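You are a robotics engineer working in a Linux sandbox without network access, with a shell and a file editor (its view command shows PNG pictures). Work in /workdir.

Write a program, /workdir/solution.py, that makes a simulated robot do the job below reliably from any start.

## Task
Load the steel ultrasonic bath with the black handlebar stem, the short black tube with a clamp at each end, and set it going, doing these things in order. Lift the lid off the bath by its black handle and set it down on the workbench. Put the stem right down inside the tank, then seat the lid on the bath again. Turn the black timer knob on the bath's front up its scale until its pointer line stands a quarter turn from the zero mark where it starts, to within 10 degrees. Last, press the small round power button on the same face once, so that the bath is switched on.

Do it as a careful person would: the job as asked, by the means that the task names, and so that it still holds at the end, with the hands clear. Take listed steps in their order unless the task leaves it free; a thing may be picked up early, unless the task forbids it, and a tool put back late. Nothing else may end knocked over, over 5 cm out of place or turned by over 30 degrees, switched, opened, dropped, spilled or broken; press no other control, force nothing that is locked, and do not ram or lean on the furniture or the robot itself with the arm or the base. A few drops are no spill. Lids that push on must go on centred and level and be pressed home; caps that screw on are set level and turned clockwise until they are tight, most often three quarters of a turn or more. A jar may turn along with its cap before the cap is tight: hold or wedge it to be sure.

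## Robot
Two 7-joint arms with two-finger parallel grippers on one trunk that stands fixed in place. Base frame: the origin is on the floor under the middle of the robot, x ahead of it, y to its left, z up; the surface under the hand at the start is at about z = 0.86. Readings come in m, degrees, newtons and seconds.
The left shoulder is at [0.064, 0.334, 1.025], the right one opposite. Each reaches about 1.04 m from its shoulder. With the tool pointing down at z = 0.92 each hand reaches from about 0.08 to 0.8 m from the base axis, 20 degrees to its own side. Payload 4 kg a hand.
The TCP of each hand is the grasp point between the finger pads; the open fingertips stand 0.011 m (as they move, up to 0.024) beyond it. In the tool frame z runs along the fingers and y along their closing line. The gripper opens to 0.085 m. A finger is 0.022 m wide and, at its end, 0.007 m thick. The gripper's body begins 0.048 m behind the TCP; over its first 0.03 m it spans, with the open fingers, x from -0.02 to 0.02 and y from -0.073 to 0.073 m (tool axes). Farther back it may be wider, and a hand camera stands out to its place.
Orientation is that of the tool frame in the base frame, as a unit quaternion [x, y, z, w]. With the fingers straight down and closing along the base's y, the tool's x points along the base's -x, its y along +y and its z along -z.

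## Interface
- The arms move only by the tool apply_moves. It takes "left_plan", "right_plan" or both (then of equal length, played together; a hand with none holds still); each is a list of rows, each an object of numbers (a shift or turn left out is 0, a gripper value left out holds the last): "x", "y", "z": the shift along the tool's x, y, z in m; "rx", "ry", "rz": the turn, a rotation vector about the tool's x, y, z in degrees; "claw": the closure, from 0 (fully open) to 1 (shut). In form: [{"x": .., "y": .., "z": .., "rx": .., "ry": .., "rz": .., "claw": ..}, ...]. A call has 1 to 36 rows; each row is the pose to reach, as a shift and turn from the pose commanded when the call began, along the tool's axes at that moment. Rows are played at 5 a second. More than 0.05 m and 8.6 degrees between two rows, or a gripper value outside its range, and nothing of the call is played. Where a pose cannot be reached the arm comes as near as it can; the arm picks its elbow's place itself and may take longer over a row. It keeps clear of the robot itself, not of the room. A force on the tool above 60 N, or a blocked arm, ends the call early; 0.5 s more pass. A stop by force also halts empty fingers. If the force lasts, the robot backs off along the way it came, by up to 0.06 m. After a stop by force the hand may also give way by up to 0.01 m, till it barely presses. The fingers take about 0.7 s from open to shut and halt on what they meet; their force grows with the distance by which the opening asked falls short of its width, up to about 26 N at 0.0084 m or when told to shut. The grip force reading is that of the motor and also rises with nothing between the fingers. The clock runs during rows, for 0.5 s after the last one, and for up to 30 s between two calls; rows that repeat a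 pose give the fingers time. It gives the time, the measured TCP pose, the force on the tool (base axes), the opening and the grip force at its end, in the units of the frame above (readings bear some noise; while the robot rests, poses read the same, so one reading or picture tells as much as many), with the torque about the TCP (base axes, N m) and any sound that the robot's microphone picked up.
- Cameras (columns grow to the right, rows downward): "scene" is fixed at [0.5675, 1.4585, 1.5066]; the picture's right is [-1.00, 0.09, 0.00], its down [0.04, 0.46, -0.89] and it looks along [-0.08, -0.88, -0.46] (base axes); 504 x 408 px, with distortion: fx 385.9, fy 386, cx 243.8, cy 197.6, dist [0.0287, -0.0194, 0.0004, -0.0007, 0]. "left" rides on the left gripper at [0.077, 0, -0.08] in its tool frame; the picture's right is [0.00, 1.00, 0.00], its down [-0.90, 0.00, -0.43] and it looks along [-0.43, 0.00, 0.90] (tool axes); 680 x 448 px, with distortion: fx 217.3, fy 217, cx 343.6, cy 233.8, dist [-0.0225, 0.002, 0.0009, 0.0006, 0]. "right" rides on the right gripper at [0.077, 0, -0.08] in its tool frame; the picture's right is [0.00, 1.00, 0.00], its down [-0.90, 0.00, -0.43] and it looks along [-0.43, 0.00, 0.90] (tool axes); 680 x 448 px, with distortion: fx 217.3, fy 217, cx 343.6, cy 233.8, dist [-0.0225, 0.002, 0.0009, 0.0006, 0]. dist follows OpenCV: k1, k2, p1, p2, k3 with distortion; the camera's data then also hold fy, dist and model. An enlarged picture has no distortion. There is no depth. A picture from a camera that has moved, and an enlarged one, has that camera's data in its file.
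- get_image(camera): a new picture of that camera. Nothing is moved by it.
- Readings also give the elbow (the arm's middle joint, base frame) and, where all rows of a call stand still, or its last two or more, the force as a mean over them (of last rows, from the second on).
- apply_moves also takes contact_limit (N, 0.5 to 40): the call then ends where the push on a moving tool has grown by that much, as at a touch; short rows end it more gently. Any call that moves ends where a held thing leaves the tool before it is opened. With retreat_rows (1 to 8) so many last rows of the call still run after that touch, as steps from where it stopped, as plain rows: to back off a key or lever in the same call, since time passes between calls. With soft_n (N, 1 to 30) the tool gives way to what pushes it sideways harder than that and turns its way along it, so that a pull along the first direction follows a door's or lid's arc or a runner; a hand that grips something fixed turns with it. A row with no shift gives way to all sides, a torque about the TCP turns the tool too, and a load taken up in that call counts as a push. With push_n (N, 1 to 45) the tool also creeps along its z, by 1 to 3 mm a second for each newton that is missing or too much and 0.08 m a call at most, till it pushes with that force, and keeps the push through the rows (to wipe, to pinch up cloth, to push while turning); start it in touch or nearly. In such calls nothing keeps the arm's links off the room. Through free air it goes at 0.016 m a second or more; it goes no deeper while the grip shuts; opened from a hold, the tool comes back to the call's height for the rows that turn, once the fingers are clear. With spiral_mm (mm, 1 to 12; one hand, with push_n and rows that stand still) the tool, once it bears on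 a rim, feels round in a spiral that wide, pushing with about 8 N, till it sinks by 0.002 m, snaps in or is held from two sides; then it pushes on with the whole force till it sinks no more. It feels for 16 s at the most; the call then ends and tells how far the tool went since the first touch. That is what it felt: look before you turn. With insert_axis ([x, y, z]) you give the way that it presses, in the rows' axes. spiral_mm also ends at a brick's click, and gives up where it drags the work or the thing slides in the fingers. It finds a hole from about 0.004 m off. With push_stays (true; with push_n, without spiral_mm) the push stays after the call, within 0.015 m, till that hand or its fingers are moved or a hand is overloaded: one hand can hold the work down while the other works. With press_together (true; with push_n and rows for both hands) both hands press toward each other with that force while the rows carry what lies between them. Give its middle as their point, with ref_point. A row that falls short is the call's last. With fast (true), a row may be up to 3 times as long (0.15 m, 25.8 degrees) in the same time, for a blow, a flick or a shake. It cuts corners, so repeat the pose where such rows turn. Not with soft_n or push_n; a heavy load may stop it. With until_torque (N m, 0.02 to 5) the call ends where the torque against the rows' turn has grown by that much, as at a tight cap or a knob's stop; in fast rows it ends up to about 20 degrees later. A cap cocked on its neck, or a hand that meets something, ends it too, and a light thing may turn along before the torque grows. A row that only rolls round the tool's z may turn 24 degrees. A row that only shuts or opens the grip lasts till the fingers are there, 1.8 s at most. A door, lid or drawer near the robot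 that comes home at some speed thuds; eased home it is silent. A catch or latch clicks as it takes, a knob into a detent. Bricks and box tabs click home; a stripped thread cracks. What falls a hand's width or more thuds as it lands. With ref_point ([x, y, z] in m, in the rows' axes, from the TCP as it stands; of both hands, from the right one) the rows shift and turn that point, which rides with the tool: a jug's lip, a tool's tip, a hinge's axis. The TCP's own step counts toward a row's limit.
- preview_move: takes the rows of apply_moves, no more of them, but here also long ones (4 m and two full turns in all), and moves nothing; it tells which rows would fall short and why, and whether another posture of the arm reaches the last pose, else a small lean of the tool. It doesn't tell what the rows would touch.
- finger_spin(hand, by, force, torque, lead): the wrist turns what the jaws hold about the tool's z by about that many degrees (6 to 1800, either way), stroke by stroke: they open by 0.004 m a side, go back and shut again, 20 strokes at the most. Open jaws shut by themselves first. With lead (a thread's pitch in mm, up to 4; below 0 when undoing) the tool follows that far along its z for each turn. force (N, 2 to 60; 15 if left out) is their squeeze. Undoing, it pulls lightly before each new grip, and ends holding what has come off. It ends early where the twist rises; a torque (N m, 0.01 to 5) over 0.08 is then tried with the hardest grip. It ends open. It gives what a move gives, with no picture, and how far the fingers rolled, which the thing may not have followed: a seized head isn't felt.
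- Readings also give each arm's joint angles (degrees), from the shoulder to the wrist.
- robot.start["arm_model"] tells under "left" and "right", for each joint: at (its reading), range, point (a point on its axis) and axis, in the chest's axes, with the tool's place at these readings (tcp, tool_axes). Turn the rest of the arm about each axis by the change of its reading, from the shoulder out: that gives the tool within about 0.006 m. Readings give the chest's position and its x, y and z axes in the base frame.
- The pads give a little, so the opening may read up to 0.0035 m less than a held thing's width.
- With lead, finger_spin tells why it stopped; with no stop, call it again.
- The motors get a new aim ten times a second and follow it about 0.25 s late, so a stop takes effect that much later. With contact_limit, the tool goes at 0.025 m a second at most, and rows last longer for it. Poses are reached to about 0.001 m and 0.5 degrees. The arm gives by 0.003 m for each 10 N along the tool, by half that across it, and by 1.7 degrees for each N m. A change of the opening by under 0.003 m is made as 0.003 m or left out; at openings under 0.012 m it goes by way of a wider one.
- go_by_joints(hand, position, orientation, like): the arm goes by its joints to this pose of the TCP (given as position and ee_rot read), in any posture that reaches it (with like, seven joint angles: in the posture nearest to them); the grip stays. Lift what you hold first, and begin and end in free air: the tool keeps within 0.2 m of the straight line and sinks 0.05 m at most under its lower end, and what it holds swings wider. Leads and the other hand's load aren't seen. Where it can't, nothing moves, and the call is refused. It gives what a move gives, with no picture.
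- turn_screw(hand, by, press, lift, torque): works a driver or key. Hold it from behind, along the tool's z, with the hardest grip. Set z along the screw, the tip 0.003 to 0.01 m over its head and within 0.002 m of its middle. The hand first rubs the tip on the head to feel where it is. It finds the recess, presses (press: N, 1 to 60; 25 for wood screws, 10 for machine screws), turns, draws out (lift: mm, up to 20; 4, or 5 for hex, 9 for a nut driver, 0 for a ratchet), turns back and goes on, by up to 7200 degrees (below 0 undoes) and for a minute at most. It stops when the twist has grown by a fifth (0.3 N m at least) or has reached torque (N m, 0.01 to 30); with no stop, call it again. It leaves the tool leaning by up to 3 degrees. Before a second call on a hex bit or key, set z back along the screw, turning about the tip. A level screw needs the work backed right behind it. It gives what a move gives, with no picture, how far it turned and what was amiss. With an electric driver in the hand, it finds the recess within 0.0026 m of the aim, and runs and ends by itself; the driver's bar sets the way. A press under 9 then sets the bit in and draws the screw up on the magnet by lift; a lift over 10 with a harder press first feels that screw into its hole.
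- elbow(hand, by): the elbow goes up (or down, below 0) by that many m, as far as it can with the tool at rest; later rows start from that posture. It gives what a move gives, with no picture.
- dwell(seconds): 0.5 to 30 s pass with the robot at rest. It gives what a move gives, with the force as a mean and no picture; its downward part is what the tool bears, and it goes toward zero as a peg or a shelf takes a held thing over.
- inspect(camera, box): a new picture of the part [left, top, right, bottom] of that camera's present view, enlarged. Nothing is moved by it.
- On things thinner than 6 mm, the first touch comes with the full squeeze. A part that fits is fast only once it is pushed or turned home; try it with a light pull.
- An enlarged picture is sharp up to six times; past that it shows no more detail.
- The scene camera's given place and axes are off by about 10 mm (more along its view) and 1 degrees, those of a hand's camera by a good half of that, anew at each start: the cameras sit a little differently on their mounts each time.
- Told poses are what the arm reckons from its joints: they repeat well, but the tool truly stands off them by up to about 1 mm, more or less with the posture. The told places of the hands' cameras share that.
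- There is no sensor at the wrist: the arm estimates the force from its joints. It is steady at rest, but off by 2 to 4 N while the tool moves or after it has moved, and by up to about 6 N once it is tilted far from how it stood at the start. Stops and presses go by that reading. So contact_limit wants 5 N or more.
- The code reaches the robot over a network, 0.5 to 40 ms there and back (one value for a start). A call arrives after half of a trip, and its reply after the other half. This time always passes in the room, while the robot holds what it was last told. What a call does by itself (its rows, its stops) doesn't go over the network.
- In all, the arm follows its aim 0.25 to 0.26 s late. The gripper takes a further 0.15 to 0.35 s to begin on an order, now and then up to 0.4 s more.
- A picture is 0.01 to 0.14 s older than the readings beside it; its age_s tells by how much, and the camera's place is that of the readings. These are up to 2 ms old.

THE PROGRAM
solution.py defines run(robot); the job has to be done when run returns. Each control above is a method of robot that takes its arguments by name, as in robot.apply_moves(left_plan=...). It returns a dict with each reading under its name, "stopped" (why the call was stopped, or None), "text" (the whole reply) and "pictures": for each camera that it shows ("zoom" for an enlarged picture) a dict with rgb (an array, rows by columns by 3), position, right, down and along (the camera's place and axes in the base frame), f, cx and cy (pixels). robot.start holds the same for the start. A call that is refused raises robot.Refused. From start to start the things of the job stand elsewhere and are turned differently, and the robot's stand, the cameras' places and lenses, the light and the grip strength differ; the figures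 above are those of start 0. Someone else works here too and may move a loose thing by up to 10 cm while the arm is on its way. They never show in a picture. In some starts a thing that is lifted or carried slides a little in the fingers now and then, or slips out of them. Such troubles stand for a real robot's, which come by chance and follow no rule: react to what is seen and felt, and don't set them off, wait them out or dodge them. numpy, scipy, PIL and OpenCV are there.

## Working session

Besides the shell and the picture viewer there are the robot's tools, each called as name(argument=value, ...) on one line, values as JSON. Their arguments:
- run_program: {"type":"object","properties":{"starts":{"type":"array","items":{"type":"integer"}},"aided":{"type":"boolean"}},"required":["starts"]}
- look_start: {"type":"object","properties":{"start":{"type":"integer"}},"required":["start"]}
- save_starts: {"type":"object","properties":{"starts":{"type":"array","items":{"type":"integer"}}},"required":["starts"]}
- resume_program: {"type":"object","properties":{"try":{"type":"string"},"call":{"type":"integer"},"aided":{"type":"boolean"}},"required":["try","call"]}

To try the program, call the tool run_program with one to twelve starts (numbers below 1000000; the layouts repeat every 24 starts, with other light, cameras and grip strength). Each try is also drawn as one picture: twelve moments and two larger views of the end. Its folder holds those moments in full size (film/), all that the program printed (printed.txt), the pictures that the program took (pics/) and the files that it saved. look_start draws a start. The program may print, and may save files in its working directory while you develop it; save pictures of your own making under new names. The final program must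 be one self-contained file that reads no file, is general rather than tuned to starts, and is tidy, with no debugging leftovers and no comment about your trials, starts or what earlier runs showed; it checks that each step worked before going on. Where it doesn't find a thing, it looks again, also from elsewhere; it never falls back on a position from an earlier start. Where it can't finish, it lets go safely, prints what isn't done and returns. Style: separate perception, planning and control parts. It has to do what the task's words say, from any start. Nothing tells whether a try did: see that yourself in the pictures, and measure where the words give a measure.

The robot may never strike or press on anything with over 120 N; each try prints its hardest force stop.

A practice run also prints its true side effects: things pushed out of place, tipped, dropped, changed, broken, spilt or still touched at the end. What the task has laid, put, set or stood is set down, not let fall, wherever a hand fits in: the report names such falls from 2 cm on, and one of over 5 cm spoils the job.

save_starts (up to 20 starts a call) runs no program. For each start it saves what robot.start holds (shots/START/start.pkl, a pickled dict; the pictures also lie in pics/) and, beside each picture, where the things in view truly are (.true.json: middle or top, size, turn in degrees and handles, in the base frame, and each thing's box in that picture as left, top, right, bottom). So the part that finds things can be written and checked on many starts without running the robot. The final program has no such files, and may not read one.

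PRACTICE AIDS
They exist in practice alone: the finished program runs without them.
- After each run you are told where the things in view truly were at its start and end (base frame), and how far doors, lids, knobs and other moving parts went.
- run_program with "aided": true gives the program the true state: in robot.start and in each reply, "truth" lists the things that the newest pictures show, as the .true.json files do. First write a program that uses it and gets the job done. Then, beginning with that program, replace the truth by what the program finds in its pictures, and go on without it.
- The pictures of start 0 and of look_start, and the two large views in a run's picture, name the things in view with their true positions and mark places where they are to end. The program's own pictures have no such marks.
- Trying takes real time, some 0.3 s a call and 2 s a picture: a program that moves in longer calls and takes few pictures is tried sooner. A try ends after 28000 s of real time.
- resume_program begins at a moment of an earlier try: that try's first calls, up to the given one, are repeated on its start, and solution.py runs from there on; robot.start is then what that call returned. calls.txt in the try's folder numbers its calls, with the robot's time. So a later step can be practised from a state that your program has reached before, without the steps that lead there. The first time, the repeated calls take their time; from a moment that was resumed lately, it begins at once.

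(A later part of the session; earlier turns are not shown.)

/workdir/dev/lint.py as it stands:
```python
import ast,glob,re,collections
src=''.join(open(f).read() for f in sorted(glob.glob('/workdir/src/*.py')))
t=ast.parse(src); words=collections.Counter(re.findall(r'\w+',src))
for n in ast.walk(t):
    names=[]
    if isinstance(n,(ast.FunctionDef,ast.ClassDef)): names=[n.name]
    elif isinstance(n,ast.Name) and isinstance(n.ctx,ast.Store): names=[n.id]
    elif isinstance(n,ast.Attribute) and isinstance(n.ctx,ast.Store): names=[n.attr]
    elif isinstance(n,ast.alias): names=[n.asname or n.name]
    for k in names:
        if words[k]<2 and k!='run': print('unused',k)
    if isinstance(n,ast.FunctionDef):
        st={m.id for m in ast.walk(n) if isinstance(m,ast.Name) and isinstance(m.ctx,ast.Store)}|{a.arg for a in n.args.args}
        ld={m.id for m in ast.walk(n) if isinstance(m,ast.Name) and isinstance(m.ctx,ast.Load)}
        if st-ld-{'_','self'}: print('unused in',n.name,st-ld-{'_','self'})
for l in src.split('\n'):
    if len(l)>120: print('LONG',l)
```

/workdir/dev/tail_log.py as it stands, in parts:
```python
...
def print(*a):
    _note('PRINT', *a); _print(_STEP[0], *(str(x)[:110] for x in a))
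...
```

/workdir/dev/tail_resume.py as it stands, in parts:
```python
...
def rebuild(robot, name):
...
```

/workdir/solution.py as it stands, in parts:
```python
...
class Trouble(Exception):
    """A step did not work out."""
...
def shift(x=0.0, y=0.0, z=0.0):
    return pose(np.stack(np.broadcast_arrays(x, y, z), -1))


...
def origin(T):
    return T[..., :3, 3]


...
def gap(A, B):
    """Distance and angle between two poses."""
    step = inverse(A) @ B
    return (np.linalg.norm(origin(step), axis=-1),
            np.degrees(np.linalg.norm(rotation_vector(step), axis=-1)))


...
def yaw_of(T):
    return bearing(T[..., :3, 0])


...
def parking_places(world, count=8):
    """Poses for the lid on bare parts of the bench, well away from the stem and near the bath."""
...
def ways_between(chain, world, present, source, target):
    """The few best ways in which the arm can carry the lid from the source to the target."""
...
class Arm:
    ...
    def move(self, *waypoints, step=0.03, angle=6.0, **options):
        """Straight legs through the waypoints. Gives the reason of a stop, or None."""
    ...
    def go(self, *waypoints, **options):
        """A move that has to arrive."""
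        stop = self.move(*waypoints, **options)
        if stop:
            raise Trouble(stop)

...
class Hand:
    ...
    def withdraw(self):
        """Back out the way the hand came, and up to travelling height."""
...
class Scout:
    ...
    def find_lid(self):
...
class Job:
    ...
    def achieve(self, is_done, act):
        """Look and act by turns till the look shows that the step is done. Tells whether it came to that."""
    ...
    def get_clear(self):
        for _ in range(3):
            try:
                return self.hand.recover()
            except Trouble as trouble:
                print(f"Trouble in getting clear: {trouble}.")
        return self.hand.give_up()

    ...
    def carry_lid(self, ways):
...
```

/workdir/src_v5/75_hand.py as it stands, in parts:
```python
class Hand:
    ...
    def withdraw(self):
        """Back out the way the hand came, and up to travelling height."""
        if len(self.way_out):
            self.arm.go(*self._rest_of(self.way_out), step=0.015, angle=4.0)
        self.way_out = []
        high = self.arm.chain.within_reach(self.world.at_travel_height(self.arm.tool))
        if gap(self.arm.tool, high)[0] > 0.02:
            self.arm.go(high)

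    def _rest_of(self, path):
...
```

View /workdir/runs/041_start93/film.png

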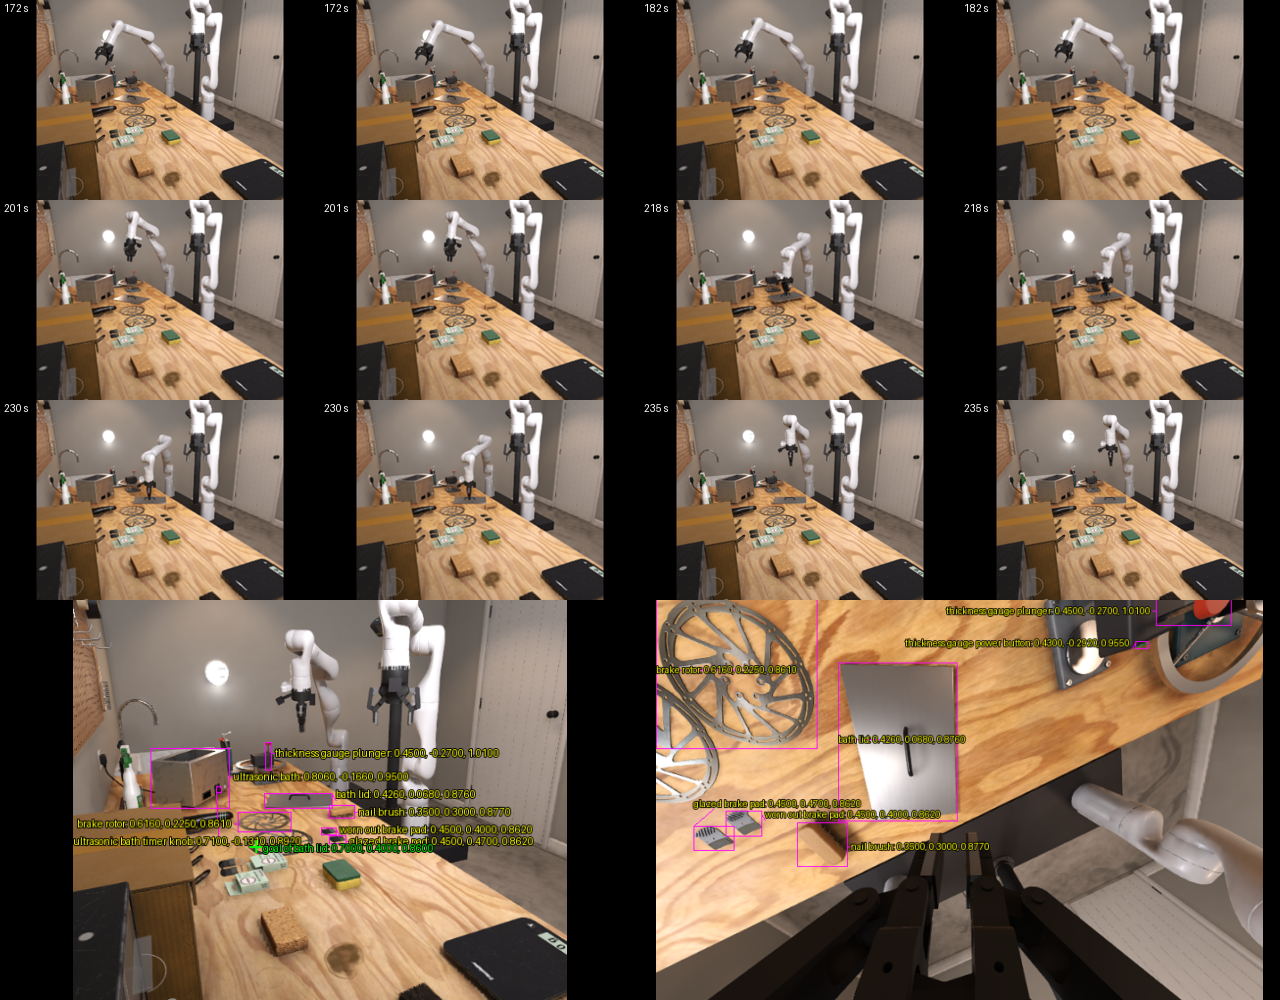

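```bash
cd /workdir && cat src/60_kin.py src/78_scout.py
```

```text
# =============================================================================
# Planning: the arm
# =============================================================================

DOWN = turn(Y, 180.0)


def tool_attitude(heading, lean, roll):
    """Fingers down, leaning forward along the heading; with no roll the camera is behind and below."""
    return turn(Z, heading) @ turn(Y, 180.0 - np.asarray(lean, float)) @ turn(Z, roll)


def backed(T, distance):
    return T @ shift(z=-distance)


class Chain:
    """One arm's kinematics, for many postures at once. Joint angles are in radians."""

    LONGEST_STRETCH = 0.724  # from shoulder to wrist, with the elbow still a little bent

    def __init__(self, model, chest):
        self.reference = np.radians(model["at"])
        self.limits = np.radians(model["range"])
        self.points = place(chest, model["point"])
        self.axes = unit(np.array(model["axis"]) @ chest[:3, :3].T)
        u, _, vt = np.linalg.svd(np.transpose(model["tool_axes"]))
        self.tool = chest @ pose(model["tcp"], u @ vt)
        self.shoulder = np.array([*self.points[0, :2], self.points[1, 2]])

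    def forward(self, q):
        """Tool poses, and each joint's point and axis."""
        R, t = np.tile(np.eye(3), (len(q), 1, 1)), np.zeros((len(q), 3))
        points, axes = [], []
        for point, axis, angle in zip(self.points, self.axes, (q - self.reference).T):
            points.append(R @ point + t)
            axes.append(R @ axis)
            K = np.cross(np.eye(3), axis)
            R = R @ (np.eye(3) + np.sin(angle)[:, None, None] * K + (1 - np.cos(angle))[:, None, None] * (K @ K))
            t = points[-1] - R @ point
        return pose(t, R) @ self.tool, np.stack(points, 1), np.stack(axes, 1)

    def solve(self, q, goal, rounds):
        """Damped steps towards the goal. Gives the postures, what is left of the error, and the elbows."""
        for _ in range(rounds + 1):
            T, points, axes = self.forward(q)
            error = np.c_[origin(goal) - origin(T), 0.3 * rotation_vector(goal @ inverse(T))]
            J = np.concatenate([np.cross(axes, origin(T)[:, None] - points), 0.3 * axes], -1)
            step = (J @ np.linalg.solve(np.swapaxes(J, 1, 2) @ J + 1e-4 * np.eye(6), error[..., None]))[..., 0]
            step *= np.minimum(1, 0.4 / (np.abs(step).max(1, keepdims=True) + 1e-9))
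            q = np.clip(q + step, *self.limits.T)
        return q, np.linalg.norm(error, axis=1), points[:, 3]

    def track(self, q, path, distance):
        """The least freedom, in degrees, that each posture keeps while the tool follows the path.

        It is bounded by the joints' limits, the elbow's room and the forearm's distance from things.
        """
        freedom = np.full(len(q), 90.0)
        side = np.sign(self.shoulder[1])
        for goal in path:
            q, error, elbow = self.solve(q, goal, 3)
            to_limit = np.degrees(np.minimum(q - self.limits[:, 0], self.limits[:, 1] - q)).min(1)
            forearm = np.linspace(origin(backed(goal, WRIST_TO_TCP)), elbow, 6)
            room = 300 * np.min([elbow[:, 2] - self.shoulder[2] - 0.1, side * elbow[:, 1] + 0.02,
                                 distance(forearm).min(0) - 0.04], axis=0)
            freedom = np.minimum(freedom, np.minimum(to_limit, room) - 5000 * np.maximum(error - 0.002, 0))
        return freedom

    def postures_for(self, waypoints, present, distance):
        """Postures in which the arm can begin a path, each with its merit, the best first."""
        path = densify(waypoints, 0.04, 10.0)
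        wrist = origin(backed(path[0], WRIST_TO_TCP))
        towards = np.sign(self.axes[0, 2]) * np.radians(bearing(wrist - self.shoulder))
        seeds = [(towards + swivel, 0.5, swivel, 1.3, forearm, bend, roll)
                 for swivel, (forearm, bend), roll in product(
                     (0, -0.5, 0.5, -1.1, 1.1), ((0, 1.1), (-2, -0.8), (2, -0.8)), (-2, 0, 2))]
        q, error, _ = self.solve(np.vstack([present, seeds]), path[0], 25)
        q = q[error < 0.002]
        if not len(q):
            return []
        freedom = self.track(q, path, distance)
        merit = (np.minimum(freedom, 20) - 0.02 * np.degrees(np.abs(q - present)).max(1)
                 - 0.03 * np.degrees(np.abs(q[:, 2]) + np.abs(q[:, 4])))
        postures = []
        for i in np.argsort(-merit):
            if freedom[i] > 1 and all(np.abs(q[i] - other).max() > 0.3 for other, _ in postures):
                postures.append((q[i], float(merit[i])))
        return postures

    def stretch(self, T):
        """By how much the wrist of each tool pose lies beyond the arm's comfortable reach."""
        return np.linalg.norm(origin(backed(T, WRIST_TO_TCP)) - self.shoulder, axis=-1) - self.LONGEST_STRETCH

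    def within_reach(self, T):
        """The tool pose, drawn towards the shoulder on its level as far as the reach needs."""
        wrist = origin(backed(T, WRIST_TO_TCP)) - self.shoulder
        allowed = np.sqrt(max((self.LONGEST_STRETCH - 0.005) ** 2 - wrist[2] ** 2, 0.01))
        return pose(-max(np.hypot(*wrist[:2]) - allowed, 0) * unit(wrist * (1, 1, 0))) @ T


# =============================================================================
# Looking about
# =============================================================================

def first_sight_of_bath(arms):
    def best_in(views):
        return best_of(search_bath([view], BENCH_HEIGHT, (0.35, -0.9), (1.0, 0.9)) for view in views)

    found = best_in(arm.look() for arm in arms)
    for aside, arm in product((0.3, 0.55, 0.15), arms):
        side = np.sign(arm.chain.shoulder[1])
        lookout = shift(0.35, side * aside, BENCH_HEIGHT + 0.36) @ tool_attitude(0, 40, side * 150)
        if found.score <= 0.84 and arm.travel_high(lookout):
            found = best_in([arm.look()])
    if found.score <= 0.84:
        raise Trouble("the bath is nowhere to be seen")
    return found.pose


def locate_bath(views, bench, roughly):
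    knob = place(roughly, [KNOB])[0]
    found = search_bath(views, bench, knob[:2] - 0.18, knob[:2] + 0.18)
    found = fit_edges(views, found.pose, lambda eye: bath_edges(eye, False), (0.008, 0.004, 0.002))
    if found.score < 0.45:
        raise Trouble("the bath is not where it seemed to be")
    return found.pose


def survey(arms, aside):
    """Choose the working arm, tune its camera and map the bench, from stations shifted aside by this much."""
    bath = first_sight_of_bath(arms)
    arm, idle = sorted(arms, key=lambda arm: np.linalg.norm(arm.chain.shoulder - origin(bath)))
    side = np.sign(idle.chain.shoulder[1])
    idle.travel_high(shift(0.3, side * 0.52, BENCH_HEIGHT + 0.36) @ tool_attitude(0, 0, -side * 60))
    stations = survey_stations(arm.chain, BENCH_HEIGHT, place(bath, [KNOB])[0] + aside * Y)
    views = [arm.look() for station in stations if arm.travel_high(station)]
    bench = calibrate(arm.mount, views)
    bath = locate_bath(views, bench, bath)
    room = Room(bench, (0.12, bath[1, 3] - 0.45), (1.0, bath[1, 3] + 0.7))
    world = World(room, bath, views)
    stem = search_stem(views, Surface(bath, 0.0), room.low, room.high)
    if stem.score > 0.55:
        world.note_stem(stem)
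    return Scout(Hand(arm, world), Lens(views[-1], arm.tool))


class Scout:
    """Takes the hand's camera to where it sees what the job has to know."""

    def __init__(self, hand, lens):
        self.hand, self.arm, self.world, self.lens = hand, hand.arm, hand.world, lens
        self.shifts = cycle(((0.05, 0.06, 0), (-0.05, -0.04, 0), (-0.04, 0.08, 0), (0.06, -0.03, 0)))

    def views(self, eyes, targets, count):
        """Pictures of the targets, each from another of the eyes, of which the first are the better."""
        eyes = list(eyes)
        for _ in range(count):
            here = self.arm.tool
            ways = ways_to_view(self.arm.chain, self.world, self.lens, here, eyes, targets)
            way = next((way for way in ways if displacement(way.waypoints[-1], here, 0.1 * np.eye(3)) < 0.004), None)
            if way is None or self.arm.opening < FULL_OPENING - 0.003:
                self.hand.withdraw()
                self.arm.set_opening(FULL_OPENING)
                try:
                    way = self.hand.begin(ways, "look")
                except Trouble:
                    return
                self.arm.go(*way.waypoints[1:])
            del eyes[way.detail]
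            yield self.arm.look()

    def views_over(self, spot, count):
        """Pictures of a spot from straight above, or as nearly so as the arm can."""
        homeward = unit((self.arm.chain.shoulder - spot) * (1, 1, 0))
        eyes = [(*(spot + aside * homeward)[:2], self.world.bench + height)
                for aside, height in ((0.02, 0.36), (0.07, 0.38), (-0.06, 0.4), (0.14, 0.38), (0.22, 0.42))]
        return self.views(np.array(eyes), circle(spot, X, Y, 0.08, 8), count)

    def search_about(self, last_seen):
        """Pictures, each with the corners of the part to search: where a thing was last, then all over the bench."""
        likely = [spot for spot in (self.hand.lost_at, last_seen) if spot is not None]
        self.hand.lost_at = None
        elsewhere = [np.array([x, self.world.bath[1, 3] + aside, self.world.bench])
                     for aside, x in product((0.25, 0.0, 0.48, -0.24), (0.36, 0.58, 0.8))]
        if likely:
            elsewhere.sort(key=lambda spot: np.linalg.norm(spot - likely[0]))
        for spot, count in [(spot, 2) for spot in likely] + [(spot, 1) for spot in elsewhere]:
            spot = np.array([*spot[:2], min(spot[2], self.world.bench + BATH_TOP)])
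            for view in self.views_over(spot, count):
                yield view, spot[:2] - 0.25, spot[:2] + 0.25

    def survey_again(self):
        """Find the bath anew and improve the map, each time from other stations."""
        world = self.world
        self.hand.withdraw()
        self.arm.set_opening(FULL_OPENING)
        stations = survey_stations(self.arm.chain, world.bench, place(world.bath, [KNOB])[0] + next(self.shifts))
        views = [self.arm.look() for station in stations if self.arm.travel_high(station)]
        world.note_survey(locate_bath(views, world.bench, world.bath), views)

    def check_open_bath(self, view):
        """Make sure of the bath's place by its tank's rim, and refine it."""
        bath = self.world.bath
        found = fit_edges([view], bath, lambda eye: bath_edges(eye, True), (0.008, 0.004, 0.002))
        apart = displacement(found.pose, bath, rectangle(TANK_HALF, 0.0))
        if found.score > 0.6 and apart < 0.007:
            self.world.bath = found.pose
        elif found.score < 0.35 or apart > 0.0045:
            raise MapTrouble("the tank is not where it was")

    def find_lid(self):
        world = self.world
        for view, low, high in self.search_about(origin(world.lid)):
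            found = best_of(search_lid(view, Surface(world.bath, height), low, high) for height in (0.0, BATH_TOP))
            if found.score > 0.48:
                world.lid = found.pose
                return world.lid
        raise Trouble("the lid is nowhere to be seen")

    def find_stem(self):
        world = self.world
        for view, low, high in self.search_about(None if world.stem is None else origin(world.stem.pose)):
            found = best_of(search_stem([view], Surface(world.bath, height), low, high)
                            for height in (0.0, TANK_FLOOR, BATH_TOP))
            if found.score > 0.62:
                world.note_stem(found)
                if lies_in_tank(found, world.bath):
                    self.check_open_bath(view)
                return world.stem
        raise Trouble("the stem is nowhere to be seen")

    def watch(self, name, expected, fit):
        """The pose of a thing close before the fingers, once two pictures agree that it lies still."""
        for look in range(5):
            found = fit(self.arm.look(), expected)
            if found.score < 0.55:
                break
            if look and gap(found.pose, expected)[0] < 0.001:
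                return found.pose
            expected = found.pose
            self.arm.wait(0.8)
        raise Trouble(f"the {name} is no longer where it was")

    def watch_lid(self):
        self.world.lid = self.watch("lid", self.world.lid, lambda view, T: fit_handle(
            view, T, freedom=(0, 1), tolerance=0.0015))

    def watch_stem(self):
        expected, shape = self.world.stem
        self.world.stem = Stem(self.watch("stem", expected, lambda view, T: fit_stem(
            [view], T, shape, tolerance=0.0015)), shape)

    def check_held_stem(self, grip):
        found = fit_held_stem(self.arm.look(), self.arm.tool, grip, self.world.stem.shape)
        if found.score < 0.55 or gap(found.pose @ grip, self.arm.tool)[1] > 15:
            raise Trouble("the stem has slid in the fingers")

    def read_panel(self):
        """The angle of the knob's pointer, and whether the display is lit."""
        bath = self.world.bath
        eyes = place(bath, [(x, FRONT - out, height) for out, height in ((0.15, 0.15), (0.17, 0.22), (0.2, 0.31))
                            for x in (0.03, 0.1, -0.05)])
        panel = place(bath, on_front(DISPLAY[0] - 0.008, BUTTON[0] + 0.012, 0.005, 0.06))
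        for view in self.views(eyes, np.vstack([panel, place(bath, [KNOB])]), 3):
            close = self.arm.look_closer(view, panel)
            found = fit_edges([close], bath, lambda eye: bath_edges(eye, False), (0.006, 0.002, 0.001))
            angle = pointer_angle(close, found.pose)
            if found.score > 0.6 and displacement(found.pose, bath, [KNOB, BUTTON]) < 0.006 and angle is not None:
                return angle, display_is_lit(close, found.pose)
        raise MapTrouble("the bath's panel cannot be read")
```

```bash
cd /workdir && cat > dev/exp_stop.py <<'EOF'


def run(robot):
    job, d = rebuild(robot, '039_start93')
    w, arm = job.world, job.arm
    w.lid = shift(0.6, 0.0, w.bench)
    print('lid', origin(job.scout.find_lid()), yaw_of(w.lid))
    places = [T for T in parking_places(w) if gap(T, w.lid)[0] > 0.05]
    job.carry_lid(ways_between(arm.chain, w, arm.joints, w.lid, places[0]))
    print('aimed', origin(w.lid), yaw_of(w.lid))
    print('joints', np.degrees(arm.joints), 'limits', np.degrees(arm.chain.limits).T)
    try:
        job.hand.withdraw()
    except Trouble as t:
        print('T', t, arm.reading['text'])
    print('joints', np.degrees(arm.joints), origin(arm.tool))
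    print(job.achieve(job.lid_is_seated, job.seat_lid))
    job.get_clear()
EOF
cat src/*.py dev/tail_resume.py dev/exp_stop.py > solution.py && python -c "import solution" && echo ok
```

```text
ok
```

resume_program(try="039_start93", call=87)

```text
start 93: the program ran to its end; ended at 362 s after 115 calls; force stops 0; side effects: none; picture: runs/042_start93/film.png
truly, at the start (base frame, m): bath lid middle [0.806, -0.166, 1.056], turned -129.0 degrees; plywood workbench top [0.7, 0.4, 0.86], turned -90.0 degrees; handlebar stem middle [0.387, -0.069, 0.881], turned -33.0 degrees; ultrasonic bath middle [0.806, -0.166, 0.95], turned -129.0 degrees; ultrasonic bath timer knob middle [0.71, -0.131, 0.892], turned to 0.0 degrees (shut 0.0, open 270.0); thickness gauge plunger middle [0.45, -0.27, 1.01], slid to -0.0 (shut 0.0, open 0.03); thickness gauge power button middle [0.43, -0.292, 0.955], slid to -0.0 (shut 0.0, open 0.003); nail brush middle [0.35, 0.3, 0.877], turned 0.0 degrees
truly, at the end (base frame, m): bath lid middle [0.808, -0.165, 1.056], turned -129.0 degrees; plywood workbench top [0.7, 0.4, 0.86], turned -90.0 degrees; ultrasonic bath middle [0.806, -0.166, 0.95], turned -129.0 degrees; ultrasonic bath timer knob middle [0.71, -0.131, 0.892], turned to 0.0 degrees (shut 0.0, open 270.0); shock pump handle middle [1.05, -0.13, 1.102], slid to 0.0 (shut 0.0, open 0.09); spray bottle trigger middle [1.03, 0.059, 1.085], turned to -0.0 degrees (shut 0.0, open 20.0); spray bottle middle [1.03, 0.023, 0.995], turned -90.0 degrees; glazed brake pad middle [0.45, 0.47, 0.862], turned -90.0 degrees; thickness gauge plunger middle [0.45, -0.27, 1.01], slid to -0.0 (shut 0.0, open 0.03); worn out brake pad middle [0.45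, 0.4, 0.862], turned -90.0 degrees; nail brush middle [0.35, 0.3, 0.877], turned 0.0 degrees; ultrasonic bath cord middle [1.023, -0.272, 0.908]; bicycle saddle middle [0.862, 0.215, 0.888], turned -90.0 degrees
truly, parts that move: ultrasonic bath timer knob turns from 0 (shut) to 270 (open) degrees: 0 at the start, 0 to 0 on the way, 0 at the end; thickness gauge plunger slides from 0 (shut) to 30 (open) mm: -0 at the start, -0 to -0 on the way, -0 at the end; thickness gauge power button slides from 0 (shut) to 3 (open) mm: -0 at the start, -0 to -0 on the way, -0 at the end; shock pump handle slides from 0 (shut) to 90 (open) mm: 0 at the start, 0 to 0 on the way, 0 at the end; spray bottle trigger turns from 0 (shut) to 20 (open) degrees: -0 at the start, -0 to -0 on the way, -0 at the end; ultrasonic bath power button slides from 0 (shut) to 2 (open) mm: -0 at the start, -0 to -0 on the way, -0 at the end; feeler arm turns from -3 (shut) to 105 (open) degrees: 105 at the start, 105 to 105 on the way, 105 at the end; run-out handwheel turns from 0 (shut) to 360 (open) degrees: 60 at the start, 60 to 60 on the way, 60 at the end
lid [ 0.5516 -0.0226  0.8607] -53.84864351364779
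aimed [0.426  0.0677 0.8607] 155.73977778549238
joints [ 58.8  46.2  20.7  66.1 -11.3  79.4 -64.1] limits [[-175. -126. -175.    2. -175. -117. -175.]
 [ 175.  126.  175.  145.  175.  117.  175.]]
T the arm fell short time_s: 233.1
left_position: [0.2998, 0.5202, 1.22]
left_ee_rot: [-0.501, 0.866, 0.0, -0.001]
left_force: [0.8, -0.9, -1.1]
left_moment: [0.23, 0.39, -0.04]
left_width: 0.0851
left_grip_force: 0.2
left_joint angles: [-16.1, -0.1, 22.6, 74.6, 0.1, 105.6, 158.6]
left_elbow: [0.0601, 0.3359, 1.4461]
right_position: [0.3976, 0.0391, 1.1577]
right_ee_rot: [0.975, -0.209, -0.018, 0.079]
right_force: [0.7, 0.4, 0.5]
right_moment: [-0.03, 0.11, 0.12]
right_width: 0.014
right_grip_force: 0.0
right_joint angles: [53.3, 36.3, 12.8, 35.5, -4.4, 117.4, -68.3]
right_elbow: [0.2139, -0.133, 1.3631]
right hand out of reach, approached as far as the arm can: row 8 (row 8: joint 6 at its end (1 is at the shoulder); short by 0.007 m and 1.0 degrees)
right joints allow a turn about the tool's z of: [110.0, -250.0]
chest position: [-0.0001, 0.0, 1.0248]
chest axes: [[1.0, 0.0, 0.0], [0.0, 1.0, 0.0], [0.0, 0.0, 1.0]]
joints [ 53.3  36.3  12.8  35.5  -4.4 117.4 -68.3] [0.3976 0.0391 1.1577]
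Trouble: the arm fell short.
Trouble in getting clear: the arm fell short.
Trouble in getting clear: the arm fell short.
Trouble in getting clear: the arm fell short.
True
```

```bash
cd /workdir && grep -l "fell short" runs/*/printed.txt; cat runs/03[2-9]*/printed.txt | grep -i "trouble" | sort | uniq -c | sort -rn | head -20; cat src/10_base.py | sed -n 1,147p
```

```text
runs/018_start6/printed.txt
runs/041_start93/printed.txt
runs/042_start93/printed.txt
     10 Trouble: the arm has no way to carry the lid.
      7 load_stem Trouble: the stem is no longer where it was.
      4 Trouble: the held thing has slipped out.
      2 take_off_lid Trouble: the held thing has slipped out.
      2 take_off_lid Trouble: something is in the way.
      2 seat_lid Trouble: the lid is no longer where it was.
      2 load_stem Trouble: the tank is not where it was.
      1 seat_lid Trouble: the held thing has slipped out.
      1 seat_lid Trouble: something is in the way.
      1 load_stem Trouble: the stem has slid in the fingers.
      1 load_stem Trouble: the held thing has slipped out.
      1 load_stem Trouble: the arm has no way to carry the stem.
      1 Trouble: the stem is no longer where it was.
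      1 Trouble: the stem has slid in the fingers.
      1 Trouble: the lid is no longer where it was.
      1 Trouble: the arm has no way to carry the stem.
"""Load the ultrasonic bath with the handlebar stem, set its timer and switch it on.

Parts of this file: geometry, shapes, perception, planning, control, the job.
Poses are 4 x 4 matrices (or stacks of them) in the base frame; lengths are in
metres and angles in degrees unless a comment says otherwise.
"""
from collections import namedtuple
from functools import lru_cache
from itertools import combinations, cycle, product

import cv2
import numpy as np
from scipy import ndimage
from scipy.optimize import least_squares
from scipy.spatial.transform import Rotation


class Trouble(Exception):
    """A step did not work out."""


class MapTrouble(Trouble):
    """The bath is not where the map has it, or the map shows no way."""


# =============================================================================
# Geometry
# =============================================================================

X, Y, Z = np.eye(3)


def unit(v):
    v = np.asarray(v, float)
    return v / np.maximum(np.linalg.norm(v, axis=-1, keepdims=True), 1e-12)


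def pose(position=(0.0, 0.0, 0.0), rotation=np.eye(3)):
    position, rotation = np.asarray(position, float), np.asarray(rotation, float)
    T = np.zeros(np.broadcast_shapes(position.shape[:-1], rotation.shape[:-2]) + (4, 4))
    T[..., :3, :3], T[..., :3, 3], T[..., 3, 3] = rotation, position, 1.0
    return T


def shift(x=0.0, y=0.0, z=0.0):
    return pose(np.stack(np.broadcast_arrays(x, y, z), -1))


def spin(vectors):
    """The pure turn by these rotation vectors (radians)."""
    vectors = np.asarray(vectors, float)
    matrices = Rotation.from_rotvec(vectors.reshape(-1, 3)).as_matrix()
    return pose(rotation=matrices.reshape(vectors.shape[:-1] + (3, 3)))


def turn(axis, degrees):
    return spin(np.radians(np.asarray(degrees, float))[..., None] * axis)


def inverse(T):
    return np.linalg.inv(T)


def place(T, points):
    """Points (n x 3) of a frame, seen from outside; one set for each pose."""
    return np.asarray(points, float) @ np.swapaxes(T[..., :3, :3], -1, -2) + T[..., None, :3, 3]


def origin(T):
    return T[..., :3, 3]


def rotation_vector(T):
    """The turn of each pose, in radians."""
    vectors = Rotation.from_matrix(T[..., :3, :3].reshape(-1, 3, 3)).as_rotvec()
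    return vectors.reshape(T.shape[:-2] + (3,))


def gap(A, B):
    """Distance and angle between two poses."""
    step = inverse(A) @ B
    return (np.linalg.norm(origin(step), axis=-1),
            np.degrees(np.linalg.norm(rotation_vector(step), axis=-1)))


def displacement(A, B, points):
    """The farthest that any of a thing's points lies apart between two of its poses."""
    return np.linalg.norm(place(A, points) - place(B, points), axis=-1).max()


def bearing(v):
    return np.degrees(np.arctan2(v[..., 1], v[..., 0]))


def yaw_of(T):
    return bearing(T[..., :3, 0])


def wrap(degrees, period=360.0):
    return (degrees + period / 2) % period - period / 2


def raised(T, height):
    return shift(z=height) @ T


def at_height(T, z):
    return raised(T, z - T[2, 3])


def between(start, end, share):
    """The poses at these shares of the straight leg from the start to the end."""
    leg, share = inverse(start) @ end, np.asarray(share)[..., None]
    return start @ pose(share * origin(leg)) @ spin(share * rotation_vector(leg))


def densify(poses, step=0.03, angle=6.0):
    """Evenly spaced poses along straight legs through the given ones."""
    dense = [poses[0]]
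    for start, end in zip(poses[:-1], poses[1:]):
        distance, degrees = gap(start, end)
        count = max(1, int(np.ceil(max(distance / step, degrees / angle))))
        dense.extend(between(start, end, np.arange(1, count + 1) / count))
    return np.array(dense)


def along(corners, spacing, closed=False):
    """Points along a polyline, no farther apart than the spacing."""
    corners = np.asarray(corners, float)
    if closed:
        corners = np.vstack([corners, corners[:1]])
    legs = [np.linspace(a, b, int(np.ceil(np.linalg.norm(b - a) / spacing)) + 1)[:-1]
            for a, b in zip(corners[:-1], corners[1:])]
    return np.vstack(legs if closed else legs + [corners[-1:]])


def circle(centre, a, b, radius, count):
    angles = np.linspace(0, 2 * np.pi, count, endpoint=False)[:, None]
    return np.asarray(centre) + radius * (np.cos(angles) * a + np.sin(angles) * b)


def box_distance(points, low, high):
    """Signed distance from an upright box."""
    beyond = np.maximum(np.subtract(low, points), np.subtract(points, high))
    return np.linalg.norm(np.maximum(beyond, 0), axis=-1) + np.minimum(beyond.max(-1), 0)
```

```bash
cd /workdir && python - <<'EOF'
p='src/75_hand.py'
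s=open(p).read()
old='''        if gap(self.arm.tool, high)[0] > 0.02:
            self.arm.go(high)
'''
new='''        stop = self.arm.move(high) if gap(self.arm.tool, high)[0] > 0.02 else None
        if stop and gap(self.arm.tool, high)[0] > 0.04:
            raise Trouble(stop)
'''
assert old in s
s=s.replace(old,new).replace('"""Back out the way the hand came, and up to travelling height."""','"""Back out the way the hand came, and up to travelling height or, at a joint\'s end, nearly so."""')
open(p,'w').write(s)
EOF
cat src/*.py > solution.py && python -c "import solution" && (cd dev && python lint.py) ; rm -rf src_v6; cp -r src src_v6; md5sum solution.py; wc solution.py; grep -n "open(\|pickle\|truth\|/workdir" solution.py
```

```text
1a265ac2e475e12acef5b172223eecf9  solution.py
 2077 11158 98616 solution.py
```

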